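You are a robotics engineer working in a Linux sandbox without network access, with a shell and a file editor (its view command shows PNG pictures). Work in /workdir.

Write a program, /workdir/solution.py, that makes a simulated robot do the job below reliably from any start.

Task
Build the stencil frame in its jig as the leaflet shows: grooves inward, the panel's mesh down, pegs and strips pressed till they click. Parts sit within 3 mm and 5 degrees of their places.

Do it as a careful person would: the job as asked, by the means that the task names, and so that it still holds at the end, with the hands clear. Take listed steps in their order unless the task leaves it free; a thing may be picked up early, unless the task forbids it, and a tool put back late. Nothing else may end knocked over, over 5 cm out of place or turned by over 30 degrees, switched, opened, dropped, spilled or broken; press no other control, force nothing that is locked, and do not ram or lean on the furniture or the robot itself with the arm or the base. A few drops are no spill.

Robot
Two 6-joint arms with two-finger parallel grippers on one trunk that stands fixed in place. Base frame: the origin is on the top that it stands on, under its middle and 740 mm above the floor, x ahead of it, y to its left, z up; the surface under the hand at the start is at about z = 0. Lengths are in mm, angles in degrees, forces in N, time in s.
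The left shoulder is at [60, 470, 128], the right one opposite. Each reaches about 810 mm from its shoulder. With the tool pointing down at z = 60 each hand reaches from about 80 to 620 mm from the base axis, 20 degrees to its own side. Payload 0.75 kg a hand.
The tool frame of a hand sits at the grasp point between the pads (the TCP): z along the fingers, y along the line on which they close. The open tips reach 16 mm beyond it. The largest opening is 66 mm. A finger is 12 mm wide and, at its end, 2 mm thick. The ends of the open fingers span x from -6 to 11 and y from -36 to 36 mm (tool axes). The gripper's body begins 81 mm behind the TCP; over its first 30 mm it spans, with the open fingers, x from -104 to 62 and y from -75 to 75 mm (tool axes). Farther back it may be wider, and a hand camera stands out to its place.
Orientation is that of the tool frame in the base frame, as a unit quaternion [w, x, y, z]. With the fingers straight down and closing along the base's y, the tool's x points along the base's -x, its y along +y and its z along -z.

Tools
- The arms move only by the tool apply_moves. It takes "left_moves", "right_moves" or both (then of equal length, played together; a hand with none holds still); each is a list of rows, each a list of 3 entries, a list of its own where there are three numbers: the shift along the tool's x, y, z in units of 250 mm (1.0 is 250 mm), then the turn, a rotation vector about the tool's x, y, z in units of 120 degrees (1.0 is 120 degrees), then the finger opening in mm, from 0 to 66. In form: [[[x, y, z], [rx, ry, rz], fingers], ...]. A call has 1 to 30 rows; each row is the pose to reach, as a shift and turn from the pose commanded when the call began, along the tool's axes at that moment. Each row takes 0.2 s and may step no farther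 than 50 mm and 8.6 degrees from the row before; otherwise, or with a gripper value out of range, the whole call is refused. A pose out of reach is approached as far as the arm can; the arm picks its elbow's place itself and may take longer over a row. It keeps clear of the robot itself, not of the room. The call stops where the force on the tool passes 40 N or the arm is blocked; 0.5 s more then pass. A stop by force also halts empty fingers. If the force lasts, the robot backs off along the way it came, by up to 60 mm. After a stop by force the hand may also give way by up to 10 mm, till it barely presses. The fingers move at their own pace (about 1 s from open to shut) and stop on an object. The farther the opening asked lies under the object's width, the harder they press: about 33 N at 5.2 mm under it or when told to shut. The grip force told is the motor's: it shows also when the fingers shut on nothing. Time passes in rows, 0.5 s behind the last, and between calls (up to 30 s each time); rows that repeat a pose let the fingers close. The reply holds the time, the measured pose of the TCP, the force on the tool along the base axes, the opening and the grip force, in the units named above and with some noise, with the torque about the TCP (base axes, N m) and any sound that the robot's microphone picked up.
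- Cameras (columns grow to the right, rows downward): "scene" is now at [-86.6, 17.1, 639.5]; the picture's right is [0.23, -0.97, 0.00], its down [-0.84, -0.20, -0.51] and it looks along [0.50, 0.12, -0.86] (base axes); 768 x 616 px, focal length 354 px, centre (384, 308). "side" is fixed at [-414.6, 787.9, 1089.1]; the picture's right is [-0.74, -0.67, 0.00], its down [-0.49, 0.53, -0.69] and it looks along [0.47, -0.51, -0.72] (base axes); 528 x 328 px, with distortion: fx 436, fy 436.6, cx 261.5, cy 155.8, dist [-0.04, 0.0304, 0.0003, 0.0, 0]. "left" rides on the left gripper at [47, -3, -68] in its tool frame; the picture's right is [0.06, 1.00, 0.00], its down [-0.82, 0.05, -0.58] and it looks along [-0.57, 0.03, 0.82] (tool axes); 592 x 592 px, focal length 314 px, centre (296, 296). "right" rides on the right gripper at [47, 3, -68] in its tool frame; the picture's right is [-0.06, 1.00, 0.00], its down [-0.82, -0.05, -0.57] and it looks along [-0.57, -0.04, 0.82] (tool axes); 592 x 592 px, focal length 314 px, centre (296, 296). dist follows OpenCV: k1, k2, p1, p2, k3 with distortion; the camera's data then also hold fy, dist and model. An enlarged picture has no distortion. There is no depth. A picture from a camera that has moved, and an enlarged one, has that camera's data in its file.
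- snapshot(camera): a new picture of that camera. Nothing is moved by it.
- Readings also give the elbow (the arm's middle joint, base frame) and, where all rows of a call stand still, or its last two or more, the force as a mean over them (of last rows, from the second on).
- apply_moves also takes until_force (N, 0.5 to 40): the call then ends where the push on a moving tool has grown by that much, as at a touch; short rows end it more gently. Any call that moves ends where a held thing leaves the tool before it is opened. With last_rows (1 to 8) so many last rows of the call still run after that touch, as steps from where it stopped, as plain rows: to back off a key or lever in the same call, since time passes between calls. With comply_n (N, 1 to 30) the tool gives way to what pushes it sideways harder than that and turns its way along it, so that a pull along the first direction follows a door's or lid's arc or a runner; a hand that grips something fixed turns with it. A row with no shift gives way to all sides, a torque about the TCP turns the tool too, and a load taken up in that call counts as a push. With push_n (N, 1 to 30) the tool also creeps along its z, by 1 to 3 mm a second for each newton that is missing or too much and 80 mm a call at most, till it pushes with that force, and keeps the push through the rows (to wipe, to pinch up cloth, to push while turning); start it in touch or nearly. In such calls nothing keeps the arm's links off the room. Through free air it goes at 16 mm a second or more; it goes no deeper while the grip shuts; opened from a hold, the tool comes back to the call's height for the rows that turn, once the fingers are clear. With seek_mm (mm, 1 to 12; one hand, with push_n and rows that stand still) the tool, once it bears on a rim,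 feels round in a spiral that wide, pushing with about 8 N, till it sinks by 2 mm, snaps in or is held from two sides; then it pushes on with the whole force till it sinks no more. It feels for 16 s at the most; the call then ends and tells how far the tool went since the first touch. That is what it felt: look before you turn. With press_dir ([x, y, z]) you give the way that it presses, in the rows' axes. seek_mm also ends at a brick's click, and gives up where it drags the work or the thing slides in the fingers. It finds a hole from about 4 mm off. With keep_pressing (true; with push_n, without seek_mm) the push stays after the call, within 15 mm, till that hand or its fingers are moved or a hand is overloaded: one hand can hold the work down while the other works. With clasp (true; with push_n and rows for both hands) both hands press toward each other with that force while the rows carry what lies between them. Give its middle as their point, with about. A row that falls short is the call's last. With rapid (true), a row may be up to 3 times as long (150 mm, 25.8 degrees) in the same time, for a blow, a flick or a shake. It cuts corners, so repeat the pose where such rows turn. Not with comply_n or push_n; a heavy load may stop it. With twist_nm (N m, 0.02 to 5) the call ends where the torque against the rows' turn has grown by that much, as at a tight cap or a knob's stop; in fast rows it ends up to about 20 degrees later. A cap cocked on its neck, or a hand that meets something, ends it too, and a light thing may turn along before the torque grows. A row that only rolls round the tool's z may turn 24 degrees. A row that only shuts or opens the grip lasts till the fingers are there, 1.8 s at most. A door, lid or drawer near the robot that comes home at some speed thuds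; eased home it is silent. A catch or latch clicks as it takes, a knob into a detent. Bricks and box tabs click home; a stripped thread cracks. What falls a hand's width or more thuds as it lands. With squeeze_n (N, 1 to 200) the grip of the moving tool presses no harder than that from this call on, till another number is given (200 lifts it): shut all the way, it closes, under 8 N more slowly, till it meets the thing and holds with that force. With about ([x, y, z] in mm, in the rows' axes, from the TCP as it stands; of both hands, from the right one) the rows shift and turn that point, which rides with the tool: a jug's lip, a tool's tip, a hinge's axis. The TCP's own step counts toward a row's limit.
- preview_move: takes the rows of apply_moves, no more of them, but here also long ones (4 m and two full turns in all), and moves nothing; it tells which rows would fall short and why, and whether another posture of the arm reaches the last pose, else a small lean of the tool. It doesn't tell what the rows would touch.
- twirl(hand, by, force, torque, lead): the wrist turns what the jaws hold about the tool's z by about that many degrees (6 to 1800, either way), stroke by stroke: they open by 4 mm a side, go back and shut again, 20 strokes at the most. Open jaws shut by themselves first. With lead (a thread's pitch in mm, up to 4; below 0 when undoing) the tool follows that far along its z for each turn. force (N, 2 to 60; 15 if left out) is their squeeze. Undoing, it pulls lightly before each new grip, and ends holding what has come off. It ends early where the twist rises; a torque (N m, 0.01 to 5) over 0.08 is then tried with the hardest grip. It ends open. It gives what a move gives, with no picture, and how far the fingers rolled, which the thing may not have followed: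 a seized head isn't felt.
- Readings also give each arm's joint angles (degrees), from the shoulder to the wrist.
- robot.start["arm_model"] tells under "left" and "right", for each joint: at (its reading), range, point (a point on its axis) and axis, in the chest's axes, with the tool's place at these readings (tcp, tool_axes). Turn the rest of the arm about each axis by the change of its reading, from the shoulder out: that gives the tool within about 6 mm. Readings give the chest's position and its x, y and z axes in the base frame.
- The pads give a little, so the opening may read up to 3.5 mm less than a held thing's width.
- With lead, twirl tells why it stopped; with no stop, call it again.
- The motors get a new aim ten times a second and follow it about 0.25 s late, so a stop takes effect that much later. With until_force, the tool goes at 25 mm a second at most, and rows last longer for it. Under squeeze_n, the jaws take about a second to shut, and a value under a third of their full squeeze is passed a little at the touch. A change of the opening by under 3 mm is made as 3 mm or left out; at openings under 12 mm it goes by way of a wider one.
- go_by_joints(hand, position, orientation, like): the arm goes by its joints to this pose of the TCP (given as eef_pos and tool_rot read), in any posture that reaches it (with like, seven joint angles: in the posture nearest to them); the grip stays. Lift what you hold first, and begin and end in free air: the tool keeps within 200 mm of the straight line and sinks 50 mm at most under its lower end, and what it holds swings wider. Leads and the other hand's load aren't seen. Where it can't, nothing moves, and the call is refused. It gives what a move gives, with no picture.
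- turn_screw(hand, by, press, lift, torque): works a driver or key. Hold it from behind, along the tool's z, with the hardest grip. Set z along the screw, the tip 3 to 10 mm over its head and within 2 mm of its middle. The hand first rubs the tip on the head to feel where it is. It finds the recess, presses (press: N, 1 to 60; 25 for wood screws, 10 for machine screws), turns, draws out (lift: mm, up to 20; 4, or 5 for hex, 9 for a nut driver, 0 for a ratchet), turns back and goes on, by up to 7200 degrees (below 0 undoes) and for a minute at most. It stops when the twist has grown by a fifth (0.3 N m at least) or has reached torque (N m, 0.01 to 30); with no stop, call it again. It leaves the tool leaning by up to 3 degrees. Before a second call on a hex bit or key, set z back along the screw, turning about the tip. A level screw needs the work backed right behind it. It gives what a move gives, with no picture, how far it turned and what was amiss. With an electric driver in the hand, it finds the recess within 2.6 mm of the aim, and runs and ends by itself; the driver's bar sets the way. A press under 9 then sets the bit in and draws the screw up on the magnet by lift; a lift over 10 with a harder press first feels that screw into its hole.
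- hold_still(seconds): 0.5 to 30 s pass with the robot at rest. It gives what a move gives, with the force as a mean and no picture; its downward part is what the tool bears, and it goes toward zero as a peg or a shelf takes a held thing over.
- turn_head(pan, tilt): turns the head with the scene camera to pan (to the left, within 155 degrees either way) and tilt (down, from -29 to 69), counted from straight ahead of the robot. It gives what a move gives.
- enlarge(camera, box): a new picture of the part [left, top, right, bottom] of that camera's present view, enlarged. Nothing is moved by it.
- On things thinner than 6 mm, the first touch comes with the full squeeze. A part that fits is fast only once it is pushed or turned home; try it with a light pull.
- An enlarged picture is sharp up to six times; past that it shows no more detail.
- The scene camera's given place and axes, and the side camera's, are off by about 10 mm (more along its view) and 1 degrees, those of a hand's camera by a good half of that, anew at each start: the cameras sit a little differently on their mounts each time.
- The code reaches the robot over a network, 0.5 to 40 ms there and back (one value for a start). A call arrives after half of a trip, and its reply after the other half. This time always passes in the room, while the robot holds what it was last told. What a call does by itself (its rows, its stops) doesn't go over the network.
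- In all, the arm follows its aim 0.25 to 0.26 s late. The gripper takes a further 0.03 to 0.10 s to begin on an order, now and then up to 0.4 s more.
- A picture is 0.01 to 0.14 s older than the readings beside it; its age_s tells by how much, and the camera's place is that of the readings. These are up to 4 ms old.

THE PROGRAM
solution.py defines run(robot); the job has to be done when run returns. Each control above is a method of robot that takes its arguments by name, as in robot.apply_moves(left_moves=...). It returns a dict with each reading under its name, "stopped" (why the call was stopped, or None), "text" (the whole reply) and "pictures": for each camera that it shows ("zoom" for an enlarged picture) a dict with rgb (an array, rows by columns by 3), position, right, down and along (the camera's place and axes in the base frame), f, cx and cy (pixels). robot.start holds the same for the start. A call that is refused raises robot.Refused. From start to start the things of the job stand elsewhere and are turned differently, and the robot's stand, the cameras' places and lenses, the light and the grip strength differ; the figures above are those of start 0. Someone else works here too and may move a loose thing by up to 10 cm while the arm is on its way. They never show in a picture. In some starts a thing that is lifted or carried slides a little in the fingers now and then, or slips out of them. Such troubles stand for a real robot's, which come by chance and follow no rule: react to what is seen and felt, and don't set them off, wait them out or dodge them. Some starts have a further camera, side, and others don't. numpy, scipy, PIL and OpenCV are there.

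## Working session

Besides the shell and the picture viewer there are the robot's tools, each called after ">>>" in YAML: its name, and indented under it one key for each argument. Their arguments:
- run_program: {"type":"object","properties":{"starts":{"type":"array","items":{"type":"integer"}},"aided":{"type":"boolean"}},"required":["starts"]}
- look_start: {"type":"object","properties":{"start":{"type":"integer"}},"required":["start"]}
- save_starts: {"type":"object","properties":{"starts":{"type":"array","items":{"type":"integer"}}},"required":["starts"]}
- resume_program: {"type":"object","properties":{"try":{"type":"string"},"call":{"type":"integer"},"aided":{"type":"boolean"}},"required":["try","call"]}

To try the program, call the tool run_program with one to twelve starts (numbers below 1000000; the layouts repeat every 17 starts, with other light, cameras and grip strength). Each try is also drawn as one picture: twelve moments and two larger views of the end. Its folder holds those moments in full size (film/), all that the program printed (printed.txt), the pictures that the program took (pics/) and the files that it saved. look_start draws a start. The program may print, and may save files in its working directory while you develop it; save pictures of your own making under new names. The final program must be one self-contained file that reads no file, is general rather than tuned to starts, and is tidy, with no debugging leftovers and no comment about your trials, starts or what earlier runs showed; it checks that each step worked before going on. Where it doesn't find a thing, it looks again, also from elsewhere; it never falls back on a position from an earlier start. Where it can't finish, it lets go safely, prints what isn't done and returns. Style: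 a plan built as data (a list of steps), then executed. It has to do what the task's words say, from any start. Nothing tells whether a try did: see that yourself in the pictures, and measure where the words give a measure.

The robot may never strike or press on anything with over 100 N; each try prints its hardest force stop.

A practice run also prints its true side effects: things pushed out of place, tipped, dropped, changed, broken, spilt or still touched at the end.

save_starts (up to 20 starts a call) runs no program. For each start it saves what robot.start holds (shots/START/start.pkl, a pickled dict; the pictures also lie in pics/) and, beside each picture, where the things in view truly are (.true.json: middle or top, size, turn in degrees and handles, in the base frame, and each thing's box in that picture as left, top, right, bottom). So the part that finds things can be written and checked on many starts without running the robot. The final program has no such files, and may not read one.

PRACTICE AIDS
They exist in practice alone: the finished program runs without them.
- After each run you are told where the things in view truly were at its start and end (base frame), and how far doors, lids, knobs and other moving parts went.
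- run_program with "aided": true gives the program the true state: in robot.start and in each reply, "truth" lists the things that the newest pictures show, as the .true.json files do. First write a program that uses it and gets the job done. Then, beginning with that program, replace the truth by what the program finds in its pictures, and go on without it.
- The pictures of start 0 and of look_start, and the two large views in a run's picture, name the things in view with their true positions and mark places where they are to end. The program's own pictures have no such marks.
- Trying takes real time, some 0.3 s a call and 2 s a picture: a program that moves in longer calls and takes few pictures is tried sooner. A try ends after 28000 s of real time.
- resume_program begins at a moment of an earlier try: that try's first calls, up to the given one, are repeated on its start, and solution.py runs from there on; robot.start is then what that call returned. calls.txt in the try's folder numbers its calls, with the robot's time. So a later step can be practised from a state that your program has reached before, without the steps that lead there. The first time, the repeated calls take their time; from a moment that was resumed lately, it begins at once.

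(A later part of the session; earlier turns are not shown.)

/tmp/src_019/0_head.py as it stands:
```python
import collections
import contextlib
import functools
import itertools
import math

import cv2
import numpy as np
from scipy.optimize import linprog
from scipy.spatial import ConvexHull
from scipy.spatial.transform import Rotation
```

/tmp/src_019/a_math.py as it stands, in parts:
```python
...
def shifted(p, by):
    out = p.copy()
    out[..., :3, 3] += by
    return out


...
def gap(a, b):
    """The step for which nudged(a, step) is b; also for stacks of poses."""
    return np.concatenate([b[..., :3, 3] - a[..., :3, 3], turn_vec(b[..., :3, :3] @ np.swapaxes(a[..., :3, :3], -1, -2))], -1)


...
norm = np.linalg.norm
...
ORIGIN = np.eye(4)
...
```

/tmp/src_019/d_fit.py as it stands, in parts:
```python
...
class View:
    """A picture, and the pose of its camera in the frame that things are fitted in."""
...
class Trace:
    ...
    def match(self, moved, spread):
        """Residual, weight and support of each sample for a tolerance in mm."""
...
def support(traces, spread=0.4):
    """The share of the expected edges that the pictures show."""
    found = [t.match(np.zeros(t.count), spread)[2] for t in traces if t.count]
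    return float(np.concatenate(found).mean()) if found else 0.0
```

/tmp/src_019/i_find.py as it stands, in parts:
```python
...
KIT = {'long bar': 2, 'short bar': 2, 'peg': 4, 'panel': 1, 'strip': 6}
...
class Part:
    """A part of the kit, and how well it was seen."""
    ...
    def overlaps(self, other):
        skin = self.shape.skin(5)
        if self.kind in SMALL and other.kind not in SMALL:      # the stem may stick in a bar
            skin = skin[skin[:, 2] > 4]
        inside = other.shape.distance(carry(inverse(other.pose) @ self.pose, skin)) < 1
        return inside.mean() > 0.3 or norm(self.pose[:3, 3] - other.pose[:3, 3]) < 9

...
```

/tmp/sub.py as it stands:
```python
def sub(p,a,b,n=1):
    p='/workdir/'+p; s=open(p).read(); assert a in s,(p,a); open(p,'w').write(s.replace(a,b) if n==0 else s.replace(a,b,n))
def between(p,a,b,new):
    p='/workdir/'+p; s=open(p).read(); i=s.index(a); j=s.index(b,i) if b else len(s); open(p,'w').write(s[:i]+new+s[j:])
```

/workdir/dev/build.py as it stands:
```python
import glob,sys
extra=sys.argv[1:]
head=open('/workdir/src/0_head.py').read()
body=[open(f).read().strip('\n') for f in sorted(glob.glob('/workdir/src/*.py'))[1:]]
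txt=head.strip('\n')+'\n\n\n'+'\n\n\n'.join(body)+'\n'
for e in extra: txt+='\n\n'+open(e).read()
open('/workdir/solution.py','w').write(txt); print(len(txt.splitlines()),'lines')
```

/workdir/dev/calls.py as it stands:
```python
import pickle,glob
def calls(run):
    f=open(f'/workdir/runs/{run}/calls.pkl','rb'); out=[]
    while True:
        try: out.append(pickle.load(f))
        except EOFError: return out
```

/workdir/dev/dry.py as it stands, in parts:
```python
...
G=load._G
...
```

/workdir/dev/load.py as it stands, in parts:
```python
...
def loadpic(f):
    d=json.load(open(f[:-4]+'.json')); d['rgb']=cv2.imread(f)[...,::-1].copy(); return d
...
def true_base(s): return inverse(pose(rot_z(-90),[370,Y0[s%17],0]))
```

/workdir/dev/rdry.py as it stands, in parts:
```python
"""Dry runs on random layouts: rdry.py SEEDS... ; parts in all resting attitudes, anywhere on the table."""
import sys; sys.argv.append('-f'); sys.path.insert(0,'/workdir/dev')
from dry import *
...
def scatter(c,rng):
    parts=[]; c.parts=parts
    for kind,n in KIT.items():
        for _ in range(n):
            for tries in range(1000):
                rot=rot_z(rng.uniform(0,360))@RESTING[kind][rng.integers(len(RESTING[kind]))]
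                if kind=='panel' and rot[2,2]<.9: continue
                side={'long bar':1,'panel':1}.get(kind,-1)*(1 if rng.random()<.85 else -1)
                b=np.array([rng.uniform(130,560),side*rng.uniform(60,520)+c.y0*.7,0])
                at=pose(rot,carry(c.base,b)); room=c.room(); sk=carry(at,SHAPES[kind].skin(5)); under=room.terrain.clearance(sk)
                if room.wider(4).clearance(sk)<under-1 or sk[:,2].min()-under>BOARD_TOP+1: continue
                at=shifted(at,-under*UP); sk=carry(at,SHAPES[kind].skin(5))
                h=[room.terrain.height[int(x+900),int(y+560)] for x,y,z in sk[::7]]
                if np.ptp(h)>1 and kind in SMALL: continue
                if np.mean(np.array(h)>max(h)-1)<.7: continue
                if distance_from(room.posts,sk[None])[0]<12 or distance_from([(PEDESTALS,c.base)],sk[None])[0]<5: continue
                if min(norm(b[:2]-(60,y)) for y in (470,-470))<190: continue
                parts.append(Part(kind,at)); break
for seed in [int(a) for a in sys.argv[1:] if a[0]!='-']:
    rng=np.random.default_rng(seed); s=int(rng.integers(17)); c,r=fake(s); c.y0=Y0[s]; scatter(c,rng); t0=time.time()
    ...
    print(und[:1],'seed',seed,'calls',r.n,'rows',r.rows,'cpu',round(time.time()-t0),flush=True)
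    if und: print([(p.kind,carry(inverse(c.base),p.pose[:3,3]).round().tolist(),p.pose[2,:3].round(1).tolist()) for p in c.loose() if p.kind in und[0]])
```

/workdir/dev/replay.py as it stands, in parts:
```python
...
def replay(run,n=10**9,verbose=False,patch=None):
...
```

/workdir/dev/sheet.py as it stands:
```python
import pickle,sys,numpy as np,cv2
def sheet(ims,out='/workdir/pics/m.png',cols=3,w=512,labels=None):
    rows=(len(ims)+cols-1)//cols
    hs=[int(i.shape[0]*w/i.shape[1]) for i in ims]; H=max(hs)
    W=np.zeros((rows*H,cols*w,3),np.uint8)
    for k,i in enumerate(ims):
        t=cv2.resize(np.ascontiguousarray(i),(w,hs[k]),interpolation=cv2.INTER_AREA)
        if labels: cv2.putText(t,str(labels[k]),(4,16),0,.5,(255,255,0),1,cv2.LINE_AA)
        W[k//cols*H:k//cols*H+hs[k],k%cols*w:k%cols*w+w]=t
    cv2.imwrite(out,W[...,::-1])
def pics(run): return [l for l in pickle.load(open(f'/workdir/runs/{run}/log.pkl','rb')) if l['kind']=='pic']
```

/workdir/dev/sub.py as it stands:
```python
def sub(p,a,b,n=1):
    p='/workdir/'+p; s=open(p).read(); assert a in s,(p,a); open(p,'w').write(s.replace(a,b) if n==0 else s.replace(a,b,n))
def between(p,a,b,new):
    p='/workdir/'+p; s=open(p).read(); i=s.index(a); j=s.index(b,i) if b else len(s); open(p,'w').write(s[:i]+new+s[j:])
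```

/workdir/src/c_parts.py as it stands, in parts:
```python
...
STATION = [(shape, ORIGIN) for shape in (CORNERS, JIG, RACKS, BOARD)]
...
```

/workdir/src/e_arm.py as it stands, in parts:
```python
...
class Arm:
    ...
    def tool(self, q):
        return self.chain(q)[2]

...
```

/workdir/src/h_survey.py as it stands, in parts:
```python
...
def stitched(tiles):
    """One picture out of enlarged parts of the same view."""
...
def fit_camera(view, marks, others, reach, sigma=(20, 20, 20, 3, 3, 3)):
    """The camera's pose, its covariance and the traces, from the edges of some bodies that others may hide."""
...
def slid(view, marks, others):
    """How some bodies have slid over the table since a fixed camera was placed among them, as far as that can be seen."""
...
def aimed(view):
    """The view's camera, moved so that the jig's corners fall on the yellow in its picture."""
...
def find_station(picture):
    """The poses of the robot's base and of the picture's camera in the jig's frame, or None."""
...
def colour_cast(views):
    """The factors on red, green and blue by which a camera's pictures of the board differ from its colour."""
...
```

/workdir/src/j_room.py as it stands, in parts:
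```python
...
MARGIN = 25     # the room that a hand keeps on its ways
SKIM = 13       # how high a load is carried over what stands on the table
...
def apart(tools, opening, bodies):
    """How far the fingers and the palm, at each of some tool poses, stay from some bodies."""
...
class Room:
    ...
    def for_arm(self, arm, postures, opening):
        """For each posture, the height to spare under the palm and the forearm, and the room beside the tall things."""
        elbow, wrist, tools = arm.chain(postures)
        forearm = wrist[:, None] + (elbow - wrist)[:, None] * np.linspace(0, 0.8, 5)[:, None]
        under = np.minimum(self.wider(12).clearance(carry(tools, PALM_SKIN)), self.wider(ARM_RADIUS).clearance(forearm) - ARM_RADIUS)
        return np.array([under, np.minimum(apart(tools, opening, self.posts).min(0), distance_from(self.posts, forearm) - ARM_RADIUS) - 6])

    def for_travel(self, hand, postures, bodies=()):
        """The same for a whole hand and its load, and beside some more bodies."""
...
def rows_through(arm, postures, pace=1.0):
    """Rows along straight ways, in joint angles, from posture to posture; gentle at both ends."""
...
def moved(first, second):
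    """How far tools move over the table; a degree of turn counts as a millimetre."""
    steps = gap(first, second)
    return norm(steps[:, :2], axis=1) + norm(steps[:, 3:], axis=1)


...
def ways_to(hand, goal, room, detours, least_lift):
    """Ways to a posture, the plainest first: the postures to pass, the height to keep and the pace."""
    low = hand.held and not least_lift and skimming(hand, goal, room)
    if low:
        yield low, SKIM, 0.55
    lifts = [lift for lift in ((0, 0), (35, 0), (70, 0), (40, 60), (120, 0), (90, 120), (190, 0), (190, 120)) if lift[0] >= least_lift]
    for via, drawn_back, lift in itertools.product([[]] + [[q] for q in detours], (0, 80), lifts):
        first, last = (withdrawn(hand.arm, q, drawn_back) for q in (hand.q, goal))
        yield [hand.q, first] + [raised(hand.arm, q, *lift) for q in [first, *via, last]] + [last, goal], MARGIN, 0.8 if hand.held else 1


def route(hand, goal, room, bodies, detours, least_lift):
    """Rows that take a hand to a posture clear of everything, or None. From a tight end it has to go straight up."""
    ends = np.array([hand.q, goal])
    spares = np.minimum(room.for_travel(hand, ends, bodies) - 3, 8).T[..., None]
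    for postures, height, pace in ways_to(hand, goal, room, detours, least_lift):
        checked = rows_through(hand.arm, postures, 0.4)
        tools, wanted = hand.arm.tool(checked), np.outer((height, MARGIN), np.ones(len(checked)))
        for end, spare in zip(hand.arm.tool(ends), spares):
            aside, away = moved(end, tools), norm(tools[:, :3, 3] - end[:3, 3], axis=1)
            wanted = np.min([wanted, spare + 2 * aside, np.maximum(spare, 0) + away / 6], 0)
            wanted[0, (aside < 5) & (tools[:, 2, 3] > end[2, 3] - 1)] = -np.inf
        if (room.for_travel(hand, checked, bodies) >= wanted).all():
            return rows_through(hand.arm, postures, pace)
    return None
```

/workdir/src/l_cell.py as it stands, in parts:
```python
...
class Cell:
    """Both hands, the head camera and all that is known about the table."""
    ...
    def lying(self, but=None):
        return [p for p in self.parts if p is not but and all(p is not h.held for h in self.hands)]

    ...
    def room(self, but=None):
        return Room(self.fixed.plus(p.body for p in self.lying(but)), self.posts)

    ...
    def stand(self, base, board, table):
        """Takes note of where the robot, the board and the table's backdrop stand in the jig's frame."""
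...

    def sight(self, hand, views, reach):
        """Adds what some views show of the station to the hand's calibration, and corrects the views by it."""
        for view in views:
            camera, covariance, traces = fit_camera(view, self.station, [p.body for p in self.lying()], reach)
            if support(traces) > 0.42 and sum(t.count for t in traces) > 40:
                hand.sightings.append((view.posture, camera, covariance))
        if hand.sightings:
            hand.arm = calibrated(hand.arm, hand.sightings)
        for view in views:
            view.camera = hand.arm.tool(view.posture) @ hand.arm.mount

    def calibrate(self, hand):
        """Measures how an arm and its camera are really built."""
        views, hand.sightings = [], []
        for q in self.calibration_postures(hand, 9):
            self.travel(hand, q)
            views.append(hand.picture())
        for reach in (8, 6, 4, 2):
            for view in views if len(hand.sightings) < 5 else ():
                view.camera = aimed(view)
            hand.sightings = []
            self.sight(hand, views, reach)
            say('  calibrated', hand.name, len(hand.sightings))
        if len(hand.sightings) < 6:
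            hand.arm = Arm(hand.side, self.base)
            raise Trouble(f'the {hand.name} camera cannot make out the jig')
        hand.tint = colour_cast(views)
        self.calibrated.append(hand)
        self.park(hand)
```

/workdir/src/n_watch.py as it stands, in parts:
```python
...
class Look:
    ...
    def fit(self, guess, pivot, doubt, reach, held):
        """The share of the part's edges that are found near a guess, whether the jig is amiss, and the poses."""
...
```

```bash
cd /workdir && sed -i 's/for tries in range(1000)/for tries in range(20000)/' dev/rdry.py && python3 - <<'EOF'
import sys; sys.path.insert(0,'/workdir/dev')
from sub import *
sub('dev/rdry.py',"for kind,n in KIT.items():","for kind,n in sorted(KIT.items(),key=lambda k:k[0]!='panel'):")
sub('dev/rdry.py',"for seed in [","""_route=G['route']
def route(hand,goal,room,bodies,detours,least):
    r=_route(hand,goal,room,bodies,detours,least)
    if r is None:
        ends=np.array([hand.q,goal]); print('NOWAY',hand.name,hand.held and hand.held.kind,ends.round().tolist(),room.for_travel(hand,ends,bodies).T.round(1).tolist(),hand.arm.tool(ends)[:,:3,3].round().tolist(),hand.arm.tool(ends)[:,:3,2].round(2).tolist())
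        spares=np.minimum(room.for_travel(hand,ends,bodies)-3,8).T[...,None]; out=[]
        for postures,height,pace in ways_to(hand,goal,room,detours,least):
            checked=rows_through(hand.arm,postures,.4); tools,wanted=hand.arm.tool(checked),np.outer((height,MARGIN),np.ones(len(checked)))
            for end,spare in zip(hand.arm.tool(ends),spares):
                aside,away=moved(end,tools),norm(tools[:,:3,3]-end[:3,3],axis=1)
                wanted=np.min([wanted,spare+2*aside,np.maximum(spare,0)+away/6],0); wanted[0,(aside<5)&(tools[:,2,3]>end[2,3]-1)]=-np.inf
            have=room.for_travel(hand,checked,bodies); k,i=np.unravel_index(np.argmin(have-wanted),have.shape); o=max(hand.opening,hand.asked)
            out.append((round((have-wanted).min(),1),'over' if k==0 else 'beside',int(i),len(checked),round(have[k,i],1),tools[i,:3,3].round().tolist(),room.for_arm(hand.arm,checked[i:i+1],o)[k].round(),apart(tools[i:i+1],o,bodies).T.round().tolist()))
        for o in sorted(out,key=lambda o:-o[0])[:3]: print('   ',*o)
    return r
G['route']=route
for seed in [""")
sub('dev/rdry.py',"parts.append(Part(kind,at)); break","if any(Part(kind,at).overlaps(p) for p in parts): continue\n                parts.append(Part(kind,at)); break")
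EOF
sed -n '/^class Part/,/^def /p' src/i_find.py
export OMP_NUM_THREADS=1; (timeout 550 python3 dev/rdry.py $(seq 1 12) > /tmp/d1.txt 2>&1 & timeout 550 python3 dev/rdry.py $(seq 13 24) > /tmp/d2.txt 2>&1; wait; cat /tmp/d1.txt /tmp/d2.txt | grep -v '^seat\|^press\|^\[\] seed' | cut -c1-280 | uniq -c -w 50)
```

```text
class Part:
    """A part of the kit, and how well it was seen."""

    def __init__(self, kind, at, score=0.0, edges=0):
        self.kind, self.shape, self.pose = kind, SHAPES[kind], at
        self.score, self.edges = score, edges
        self.place = None       # the number of its place in the frame, once it is in it
        self.home = False       # whether it has clicked
        self.tries = 0          # how often it was seated or pressed in vain

    @property
    def body(self):
        return self.shape, self.pose

    def overlaps(self, other):
        skin = self.shape.skin(5)
        if self.kind in SMALL and other.kind not in SMALL:      # the stem may stick in a bar
            skin = skin[skin[:, 2] > 4]
        inside = other.shape.distance(carry(inverse(other.pose) @ self.pose, skin)) < 1
        return inside.mean() > 0.3 or norm(self.pose[:3, 3] - other.pose[:3, 3]) < 9

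    def touches(self, other, margin):
        return any(a.shape.distance(carry(inverse(a.pose) @ b.pose, b.shape.skin(5))).min() < margin
                   for a, b in ((self, other), (other, self)))


def off_place(shape, at, place):
      9 TROUBLE seat long bar 2 there is no way to take a long bar 16 [('fit_part', 263), ('next_part', 81)]
      1 ['seat long bar 2'] seed 3 calls 19 rows 141 cpu 1
      1 [('long bar', [509.0, 210.0, 19.0], [0.0, 0.0, 1.0])]
      8 TROUBLE seat short bar 2 there is no way to take a short bar 99 [('fit_part', 263), ('next_part', 81)]
      1 ['seat short bar 2'] seed 4 calls 101 rows 950 cpu 4
      1 [('short bar', [399.0, -93.0, 19.0], [0.0, 0.0, 1.0])]
      1 NOWAY right None [[82.0, 39.0, 85.0, -117.0, 36.0, -112.0], [-15.0, -17.0, 94.0, 0.0, 103.0, 0.0]] [[33.0, 29.3], [284.0, 241.6]] [[-77.0, -117.0, 114.0], [617.0, -59.0, 300.0]] [[-0.74, 0.64, -0.22], [0.0, 0.0, -1.0]]
      1     -0.4 beside 5 132 22.2 [-81.0, -108.0, 201.0] [35.] [[22.0, 58.0]]
      1     -0.8 beside 4 111 19.1 [-20.0, -135.0, 153.0] [19.] [[41.0, 78.0]]
      1     -0.8 beside 4 117 19.1 [-20.0, -135.0, 153.0] [19.] [[41.0, 78.0]]
      1 TROUBLE press strip 6 till it clicks the right arm found no clear way 433 [('press_part', 302), ('park', 88), ('travel', 84)]
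      7 TROUBLE seat long bar 2 there is no way to take a long bar 49 [('fit_part', 263), ('next_part', 81)]
      1 ['seat long bar 2'] seed 11 calls 51 rows 440 cpu 7
      1 [('long bar', [230.0, 134.0, 19.0], [0.0, 0.0, -1.0])]
```

```bash
cd /workdir && python3 - <<'EOF'
import sys; sys.path.insert(0,'/workdir/dev')
from sub import *
sub('src/j_room.py','''    for via, drawn_back, lift in itertools.product([[]] + [[q] for q in detours], (0, 80), lifts):''','''    for margin, via, drawn_back, lift in itertools.product((MARGIN, MARGIN / 2), [[]] + [[q] for q in detours], (0, 80), lifts):''')
sub('src/j_room.py',"[last, goal], MARGIN, 0.8","[last, goal], (margin, margin), 0.8")
sub('src/j_room.py',"yield low, SKIM, 0.55","yield low, (SKIM, MARGIN), 0.55")
sub('src/j_room.py',"the height to keep and","the room to keep under and beside the hand, and")
sub('src/j_room.py',"for postures, height, pace in","for postures, margins, pace in")
sub('src/j_room.py',"np.outer((height, MARGIN), ","np.outer(margins, ")
sub('dev/rdry.py',"np.outer((height,MARGIN),","np.outer(height,")
sub('dev/rdry.py',"    if und: print(","""    if und:
        im=cv2.applyColorMap((c.room().terrain.height.T[::-1]*4).clip(0,255).astype(np.uint8),cv2.COLORMAP_JET); cv2.imwrite(f'/tmp/lay{seed}.png',im)
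    if und: print(""")
EOF
OMP_NUM_THREADS=1 python3 dev/rdry.py 3 4 11 | tail -n 1; python3 - <<'EOF'
import cv2,numpy as np
ims=[cv2.imread(f'/tmp/lay{s}.png')[150:750,300:1500] for s in (3,4,11)]
cv2.imwrite('/workdir/pics/m.png',cv2.resize(np.vstack(ims),None,fx=.6,fy=.6,interpolation=cv2.INTER_AREA))
EOF
```

```text
[('long bar', [230.0, 134.0, 19.0], [0.0, 0.0, -1.0])]
```

View /workdir/pics/m.png

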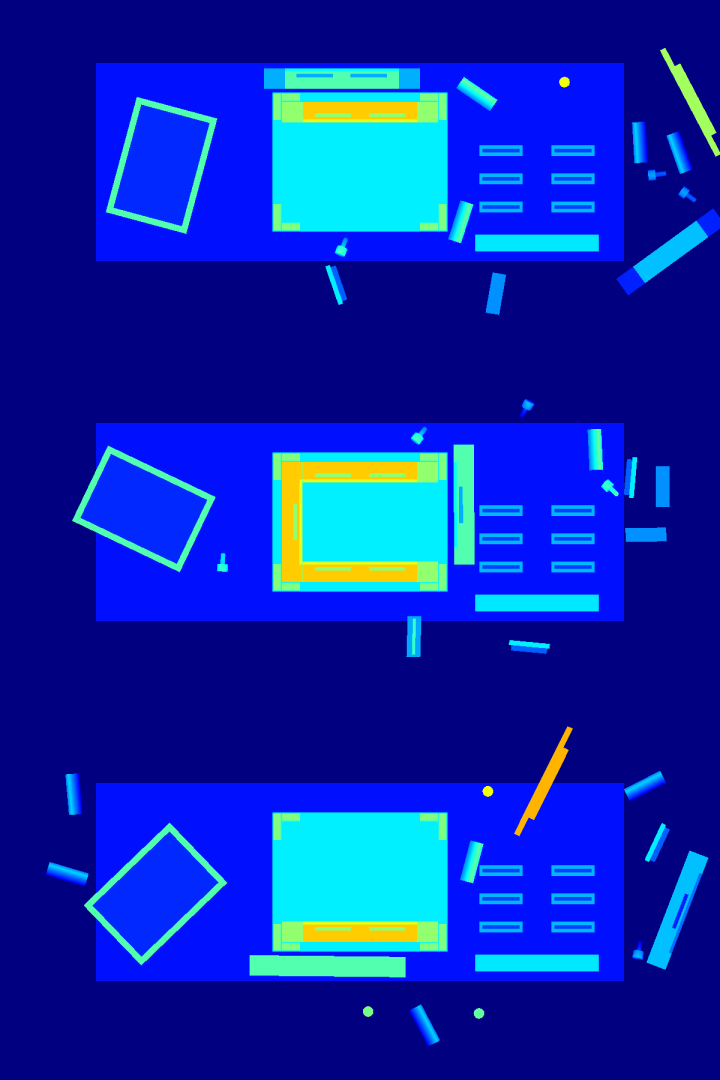

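```bash
cd /workdir && cat > dev/t_slid.py <<'EOF'
import sys; sys.path.insert(0,'/workdir/dev')
import load; from load import *
from calls import calls
G=load._G; G['say']=lambda *a:print(*a)
for run in sys.argv[1:]:
    C=calls(run); files=[f for f in sorted(glob.glob(f'/workdir/runs/{run}/pics/*_zoom.png'),key=lambda f:int(os.path.basename(f).split('_')[0]))]
    groups=[];k=0;last=-5
    for i,(nm,kw,rep) in enumerate(C):
        if nm=='enlarge' and not isinstance(rep,str):
            if kw['camera']=='scene':
                if i!=last+1: groups.append([])
                groups[-1].append(files[k]); last=i
            k+=1
    print(run,len(groups))
    p=stitched([loadpic(f) for f in groups[0]]); base,cam=find_station(p); tint=colour_cast([View(p,cam)]); cam=fit_camera(View(p,cam,tint=tint),STATION,[],1.5)[0]
    for g in groups[:1]+groups[1:][-3:]:
        v=View(stitched([loadpic(f) for f in g]),cam,tint=tint); t=time.time()
        a=slid(v,STATION[:2],STATION[2:]); b=slid(v,STATION[2:],STATION[:2]); print('  ->',gap(ORIGIN,a)[[0,1,5]],gap(ORIGIN,b)[[0,1,5]],round(time.time()-t,1))
EOF
OMP_NUM_THREADS=1 python3 dev/t_slid.py 019_start24 019_start25 019_start0 019_start3; grep -n "calibrated\|STEP" runs/019_start25/out.txt | head -20; tail -n 12 runs/019_start25/printed.txt | cut -c1-300
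```

```text
019_start24 9
    slid 1 0.7523182256983074 [-0.04 -0.06 -0.01]
    slid 1 0.6688822915009742 [0.14 0.06 0.  ]
  -> [0. 0. 0.] [0. 0. 0.] 0.3
    slid 9 0.7732253631949809 [15.59 30.24 13.36]
    slid 1 0.6995416043296132 [0.36 0.7  0.  ]
  -> [15.59 30.24 13.36] [0.36 0.7  0.  ] 1.0
    slid 9 0.774976227065862 [15.65 30.24 13.37]
    slid 1 0.6651673349994229 [ 0.42  0.83 -0.01]
  -> [15.65 30.24 13.37] [ 0.42  0.83 -0.01] 1.1
    slid 9 0.7737354419303399 [15.66 30.28 13.37]
    slid 1 0.7039725886375847 [0.42 0.68 0.02]
  -> [15.66 30.28 13.37] [0.42 0.68 0.02] 1.8
019_start25 11
    slid 1 0.7649077453660047 [-0.06  0.11 -0.  ]
    slid 1 0.7175335614661265 [ 0.1  -0.11  0.02]
  -> [0. 0. 0.] [0. 0. 0.] 0.5
    slid 1 0.6531941154220167 [20.92 -3.45  1.11]
    slid 1 0.8950489494828828 [ 0.16 -0.1   0.01]
  -> [20.92 -3.45  1.11] [0. 0. 0.] 0.4
    slid 1 0.6551302231001425 [20.92 -3.48  1.11]
    slid 1 0.8926234461047737 [ 0.16 -0.09  0.01]
  -> [20.92 -3.48  1.11] [0. 0. 0.] 0.3
    slid 1 0.6534742636495605 [20.92 -3.49  1.11]
    slid 1 0.8954737777208392 [ 0.15 -0.1   0.01]
  -> [20.92 -3.49  1.11] [0. 0. 0.] 0.2
019_start0 5
    slid 1 0.7749448944492036 [-0.03 -0.03  0.01]
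    slid 1 0.6955164050313865 [ 0.11  0.03 -0.  ]
  -> [0. 0. 0.] [0. 0. 0.] 0.2
    slid 1 0.6310813948679794 [-0.15  0.1  -0.01]
    slid 1 0.7387839580554578 [ 0.04 -0.02  0.  ]
  -> [0. 0. 0.] [0. 0. 0.] 0.2
    slid 1 0.6090608577167463 [-0.2   0.38  0.  ]
    slid 1 0.73890137369304 [ 0.03 -0.01  0.  ]
  -> [0. 0. 0.] [0. 0. 0.] 0.2
    slid 1 0.641079865963375 [-0.05 -0.03 -0.04]
    slid 1 0.9046094183639 [ 0.08 -0.07  0.01]
  -> [0. 0. 0.] [0. 0. 0.] 0.3
019_start3 2
    slid 1 0.7285358735262158 [-0.04 -0.24  0.03]
    slid 1 0.7523251882805588 [ 0.14  0.06 -0.  ]
  -> [0. 0. 0.] [0. 0. 0.] 0.5
    slid 27 0.5674266355065528 [-0.1  -0.35  0.02]
    slid 1 0.8597607091473758 [ 0.14  0.01 -0.01]
  -> [0. 0. 0.] [0. 0. 0.] 6.5
1:STEP find the jig and the parts 0 0.0
3:STEP calibrate the left arm 10 4.9
4:  calibrated left 1
5:  calibrated left 4
6:  calibrated left 4
7:  calibrated left 0
26:STEP calibrate the left arm 38 85.4
27:  calibrated left 4
28:  calibrated left 9
29:  calibrated left 8
30:  calibrated left 8
31:STEP calibrate the right arm 60 147.4
32:  calibrated right 9
33:  calibrated right 9
34:  calibrated right 9
35:  calibrated right 9
36:STEP seat long bar 1 81 199.4
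51:STEP seat long bar 2 108 235.8
69:STEP seat short bar 1 145 294.5
87:STEP seat short bar 2 199 380.2
seat peg 3: something is in the way of the fingers
seat peg 3: the fingers missed a peg
seat strip 6: a strip will not go in
press strip 6 till it clicks: a strip has not clicked
seat strip 6: a strip is no longer where it was
seat strip 6: a strip cannot be made out
seat strip 6: a strip is no longer where it was
seat strip 6: a strip is no longer where it was
seat strip 6: a strip is no longer where it was
seat strip 6: there is no way to take a strip
seat strip 6: there is no way to take a strip
Not done: seat strip 6; press strip 6 till it clicks; clear the hands and look the frame over
```

```bash
cd /workdir && sed -n 7,26p runs/019_start25/out.txt | cut -c1-200; cat > /tmp/c25.py <<'EOF'
import sys; sys.path.insert(0,'/workdir/dev')
from replay import replay
from sheet import sheet
import numpy as np,cv2
ims=[];lab=[]
def patch(G):
    f=G['fit_camera']
    def fc(view,*a,**k):
        r=f(view,*a,**k)
        if view.f<400:
            im=view.rgb.copy()
            for t in r[2]:
                if t.count:
                    for p,q in zip(t.pixel,t.match(np.zeros(t.count),.3)[2]): cv2.circle(im,tuple(p.round().astype(int).tolist()),2,(0,255,0) if q>.3 else (255,0,0),-1)
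            ims.append(im); lab.append(f"{G['support'](r[2]):.2f}")
        return r
    G['fit_camera']=fc
G,F=replay('019_start25',34,patch=patch)
print(len(ims),lab)
sheet(ims[:18],cols=6,w=300,labels=lab)
EOF
OMP_NUM_THREADS=1 python3 /tmp/c25.py
```

```text
  calibrated left 0
TROUBLE calibrate the left arm the left camera cannot make out the jig 31 [('calibrate', 1807)]
    board 0.82 [-0.02  0.02 -0.  ]
    there long bar None 0.82 [ 0.01  0.01 -0.01 -0.    0.    0.01]
    there long bar None 0.71 [ 0.02 -0.    0.01  0.02 -0.01 -0.  ]
    there short bar None 0.78 [-0.02 -0.06  0.04 -0.03 -0.01 -0.01]
    there short bar None 0.61 [ 0.2   0.41 -0.43  0.04 -0.14 -0.14]
    there panel None 0.71 [-0.12  0.13 -0.19 -0.07  0.02  0.02]
    there strip None 0.92 [ 0.16  0.14 -0.24  0.02 -0.12 -0.1 ]
    there strip None 0.9 [-0.21 -0.34  0.45 -0.09  0.11  0.08]
    there strip None 0.89 [ 0.01 -0.    0.02  0.02  0.1   0.03]
    there strip None 0.82 [-0.05 -0.12  0.2  -0.04 -0.04 -0.01]
    there strip None 0.51 [ 0.27  0.2  -0.51 -0.01 -0.14 -0.06]
    there strip None 0.52 [ 7.51  8.06 -8.84  7.4   7.45  0.27]
    there peg None 0.78 [-0.   -0.02  0.05  0.19  0.16  0.11]
    there peg None 0.71 [-0.13 -0.1   0.29  0.23  0.01  0.02]
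    there peg None 0.63 [ 0.17  0.19 -0.32  0.15 -0.35  0.01]
    there peg None 0.55 [ 0.   -0.01  0.05  0.33 -0.03 -0.04]
  survey 0 [('long bar', [-279, -160, 19], 0.82), ('long bar', [-300, -71, 19], 0.71), ('short bar', [285, 101, 19], 0.78), ('short bar', [375, 184, 16], 0.61), ('panel', [-383, 79, 19], 0.71), ('stri
STEP calibrate the left arm 38 85.4
calibrate the left arm: the left camera cannot make out the jig
36 ['0.53', '0.21', '0.24', '0.28', '0.15', '0.30', '0.27', '0.34', '0.38', '0.33', '0.28', '0.29', '0.28', '0.61', '0.55', '0.56', '0.59', '0.34', '0.33', '0.27', '0.35', '0.34', '0.25', '0.55', '0.56', '0.43', '0.63', '0.32', '0.20', '0.20', '0.18', '0.25', '0.39', '0.34', '0.34', '0.25']
```

View /workdir/pics/m.png

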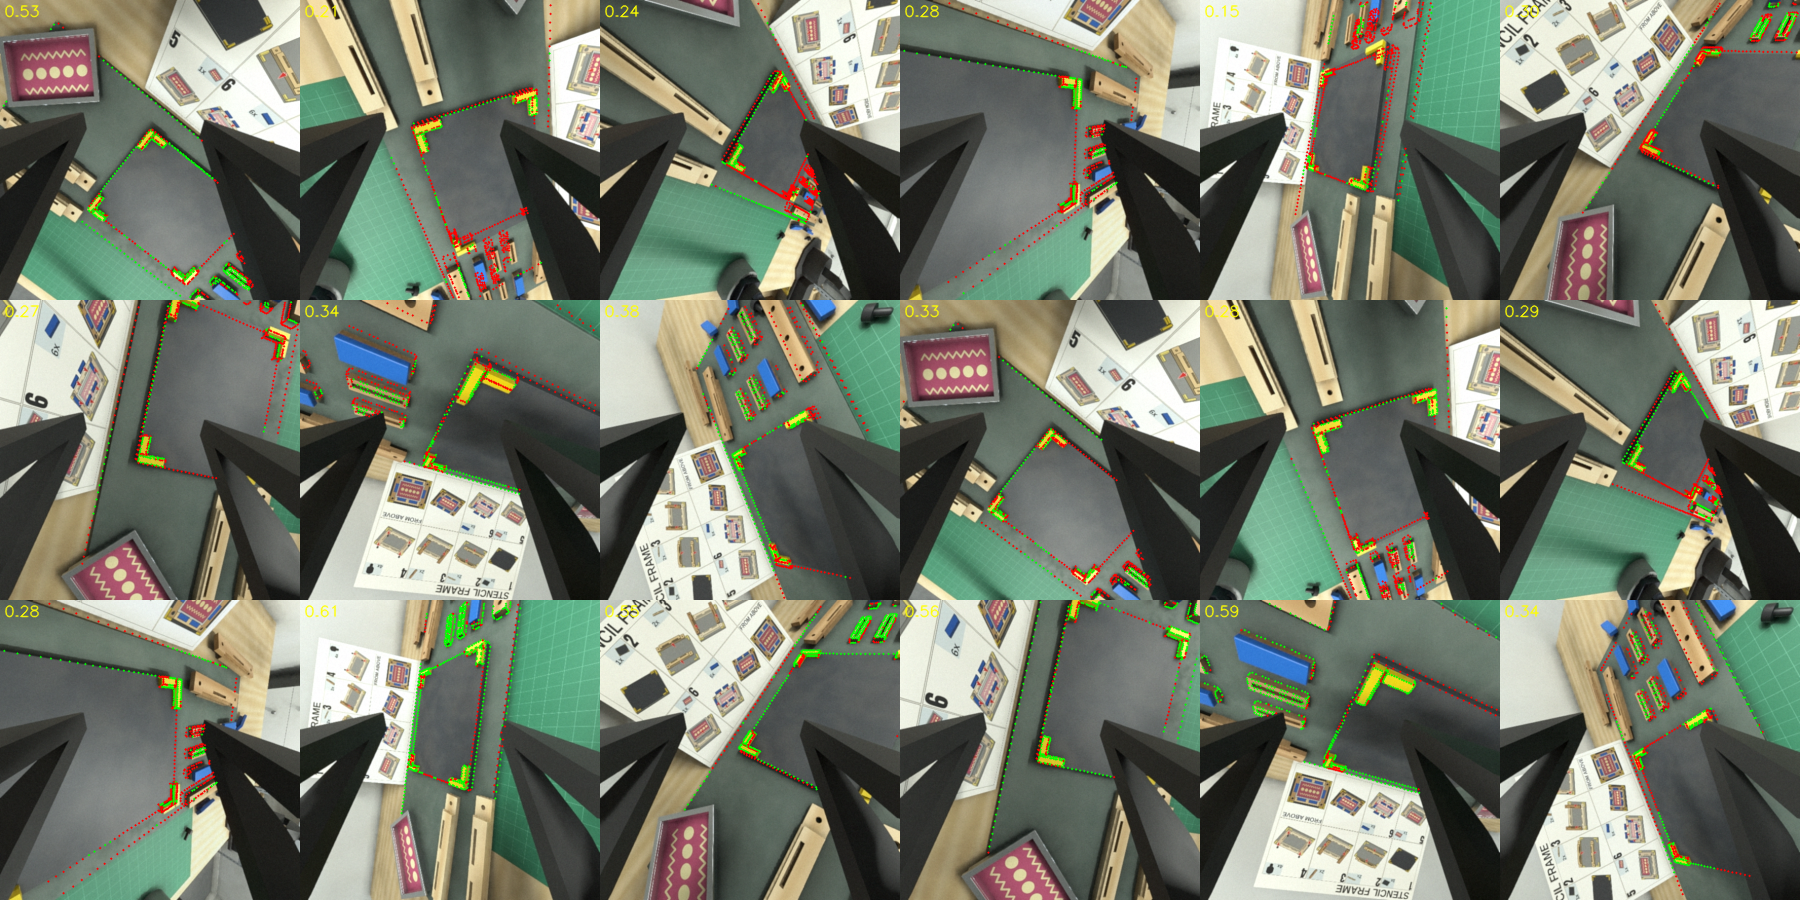

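```bash
cd /workdir && python3 - <<'EOF'
import sys; sys.path.insert(0,'/workdir/dev')
from sub import *
between('src/l_cell.py','''    def sight(self, hand, views, reach):''','''        if hand.sightings:''','''    def sight(self, hand, views, reach, afresh=False):
        """Adds what some views show of the station to the hand's calibration, and corrects the views by it."""
        others = [p.body for p in self.lying()]
        for view in views:
            fits = [fit_camera(view, self.station, others, reach)]
            if afresh and support(fits[0][2]) < 0.55:
                view.camera = aimed(view)
                for wider in (2 * reach, reach):
                    fits.append(fit_camera(view, self.station, others, wider))
                    view.camera = fits[-1][0]
            camera, covariance, traces = max(fits, key=lambda fit: support(fit[2]))
            if support(traces) > 0.42 and sum(t.count for t in traces) > 40:
                hand.sightings.append((view.posture, camera, covariance))
''')
sub('src/l_cell.py','''            for view in views if len(hand.sightings) < 5 else ():
                view.camera = aimed(view)
            hand.sightings = []
            self.sight(hand, views, reach)
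''','''            afresh, hand.sightings = len(hand.sightings) < 6, []
            self.sight(hand, views, 8 if afresh else reach, afresh)
''')
EOF
cat > dev/t_cal.py <<'EOF'
import sys; sys.path.insert(0,'/workdir/dev')
import load; from load import *
from calls import calls
G=load._G; G['say']=lambda *a:print(a[-1],end=' ')
L=pickle.load(open('/workdir/dev/layouts.pkl','rb'))
for run in sys.argv[1:]:
  for name in ('left','right'):
    s=int(run.split('start')[1])%17; fs=sorted(glob.glob(f'/workdir/runs/{run}/pics/*_{name}.png'),key=lambda f:int(os.path.basename(f).split('_')[0]))[1:][:9]
    class R:
        start=calls(run)[0][2]
        def snapshot(s,camera): return {'pictures':{camera:loadpic(fs.pop(0))}}
    c=Cell(R()); c.stand(shifted(true_base(s),(5,-7,0)),ORIGIN,ORIGIN); c.parts=[Part(k,a) for k,a in L[s]]; c.travel=c.park=lambda *a:0
    t=time.time(); h=c.hands[name=='right']
    try: c.calibrate(h)
    except Trouble as e: print(e)
    print(run,name,round(time.time()-t),h.arm.errors[:9].round(1))
EOF
export OMP_NUM_THREADS=1; (python3 dev/t_cal.py 019_start{25,0,3,19,21,22} > /tmp/d1.txt 2>&1 & python3 dev/t_cal.py 019_start{23,24,26,27,28,29} > /tmp/d2.txt 2>&1; wait; cat /tmp/d1.txt /tmp/d2.txt | cut -c1-150); sed -n '/^def calibrated/,/^$/p' src/e_arm.py
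```

```text
8 9 9 9 019_start25 left 16 [-0.3  0.2 -0.6  3.8 -3.8  6.4 -4.  -7.9  1.2]
9 9 9 9 019_start25 right 15 [-0.  -0.  -0.1  0.5  2.1 -0.9 -3.3 13.7 -0.1]
9 9 9 9 019_start0 left 16 [-0.1  0.1  0.1  1.1  0.5 -2.3 -4.   8.6  0.2]
9 9 9 9 019_start0 right 16 [ 0.2 -0.3 -0.1 -2.2 -1.9  0.8 -5.4  0.4 -0.4]
9 9 9 9 019_start3 left 17 [-0.3 -0.1  0.3  4.   0.9 -1.2 -2.6 10.9  0.1]
8 8 8 8 019_start3 right 16 [  0.2   0.5  -0.1  -2.8  -4.9   1.9  -7.6 -10.4  -0.2]
9 9 9 9 019_start19 left 16 [ 0.1 -0.1 -0.2 -1.6 -2.   3.1 -5.9 -1.2 -0.2]
9 9 9 9 019_start19 right 13 [-0.1  0.  -0.1  0.9  0.7  0.9 -2.9  8.1  0.2]
9 9 9 9 019_start21 left 15 [ 0.1  0.3  0.  -1.9  0.1 -0.1 -6.5  7.2 -0.7]
9 9 9 9 019_start21 right 12 [-0.  -0.4 -0.3  0.3  0.9  2.2 -3.7  8.3 -0.8]
9 9 9 9 019_start22 left 16 [ 0.2 -0.4 -0.1 -4.3 -4.2 -2.7 -9.5 -8.5 -0.1]
8 9 9 9 019_start22 right 16 [ 0.1  0.6 -0.4 -1.9  0.4  2.8 -7.4  6.4 -0.6]
9 9 9 9 019_start23 left 17 [ 0.1 -0.1  0.1 -2.3  1.1  1.2 -8.3 10.7  0.8]
9 9 9 9 019_start23 right 17 [-0.2 -0.  -0.5  2.5 -1.3  1.  -3.6  0.  -1.2]
9 9 9 9 019_start24 left 13 [ 0.   0.2 -0.4 -0.5 -0.4 -1.9 -5.7  4.5 -0.7]
9 9 9 9 019_start24 right 17 [-0.1  0.3 -0.2  2.5 -2.2  0.3 -3.2 -1.  -0.3]
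9 9 9 9 019_start26 left 14 [ 0.   0.2 -0.5 -0.4  0.1 -2.2 -6.2  4.9 -0.7]
9 9 9 9 019_start26 right 15 [ 0.1  0.   0.1 -0.8 -1.3 -0.4 -5.3  3.2  0.4]
9 9 9 9 019_start27 left 15 [ 0.1 -0.3  0.1 -1.7  0.9  1.7 -7.2  9.9  0.6]
9 9 9 9 019_start27 right 15 [ 0.2 -0.2  0.3 -3.3 -0.9  0.2 -7.8  5.6 -1.1]
9 9 9 9 019_start28 left 16 [ 0.  -0.2  0.1 -0.4  1.5 -0.4 -4.9 11.9 -0.1]
9 9 9 9 019_start28 right 16 [-0.1  0.  -0.1  2.  -1.9 -0.  -3.8  1.   0.1]
9 9 9 9 019_start29 left 14 [-0.1 -0.  -0.1  2.2  0.1 -2.1 -3.9  5.9 -0.3]
9 9 9 9 019_start29 right 15 [ 0.1 -0.1  0.1 -1.8  0.7  0.6 -5.5 10.   0.9]
def calibrated(arm, sightings):
    """The arm whose errors explain best where its camera was found: joint angles, pose and covariance for each."""
    q, found = np.array([s[0] for s in sightings]), np.array([s[1] for s in sightings])
    floor = np.diag([0.25, 0.25, 0.25, 0.06, 0.06, 0.06]) ** 2
    whiten = np.array([np.linalg.inv(np.linalg.cholesky(3 * s[2] + floor)) for s in sightings])
```

```bash
cd /workdir && export OMP_NUM_THREADS=1 && (timeout 560 python3 dev/dry.py -f -d 0 1 2 3 4 5 6 7 8 > /tmp/d1.txt 2>&1 & timeout 560 python3 dev/dry.py -f -d 9 10 11 12 13 14 15 16 > /tmp/d2.txt 2>&1; wait; cat /tmp/d1.txt /tmp/d2.txt | grep -v ' test\|^seat' | cut -c1-250); python3 dev/build.py exp/log.py; rm -rf /tmp/src_020; cp -r src /tmp/src_020
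```

```text
[] 0 calls 556 rows 4765 pics 153 cpu 55
[] 1 calls 538 rows 4484 pics 141 cpu 54
[] 2 calls 583 rows 5161 pics 153 cpu 47
[] 3 calls 550 rows 4678 pics 147 cpu 48
[] 4 calls 556 rows 4785 pics 147 cpu 55
[] 5 calls 543 rows 4488 pics 140 cpu 38
[] 6 calls 561 rows 4832 pics 145 cpu 46
[] 7 calls 564 rows 4853 pics 149 cpu 50
[] 8 calls 556 rows 4803 pics 153 cpu 38
[] 9 calls 536 rows 4530 pics 145 cpu 54
[] 10 calls 541 rows 4678 pics 145 cpu 54
[] 11 calls 526 rows 4347 pics 145 cpu 52
[] 12 calls 581 rows 5068 pics 157 cpu 51
[] 13 calls 582 rows 4928 pics 155 cpu 46
[] 14 calls 543 rows 4461 pics 151 cpu 51
[] 15 calls 568 rows 4820 pics 153 cpu 52
[] 16 calls 555 rows 4878 pics 145 cpu 52
2574 lines
```

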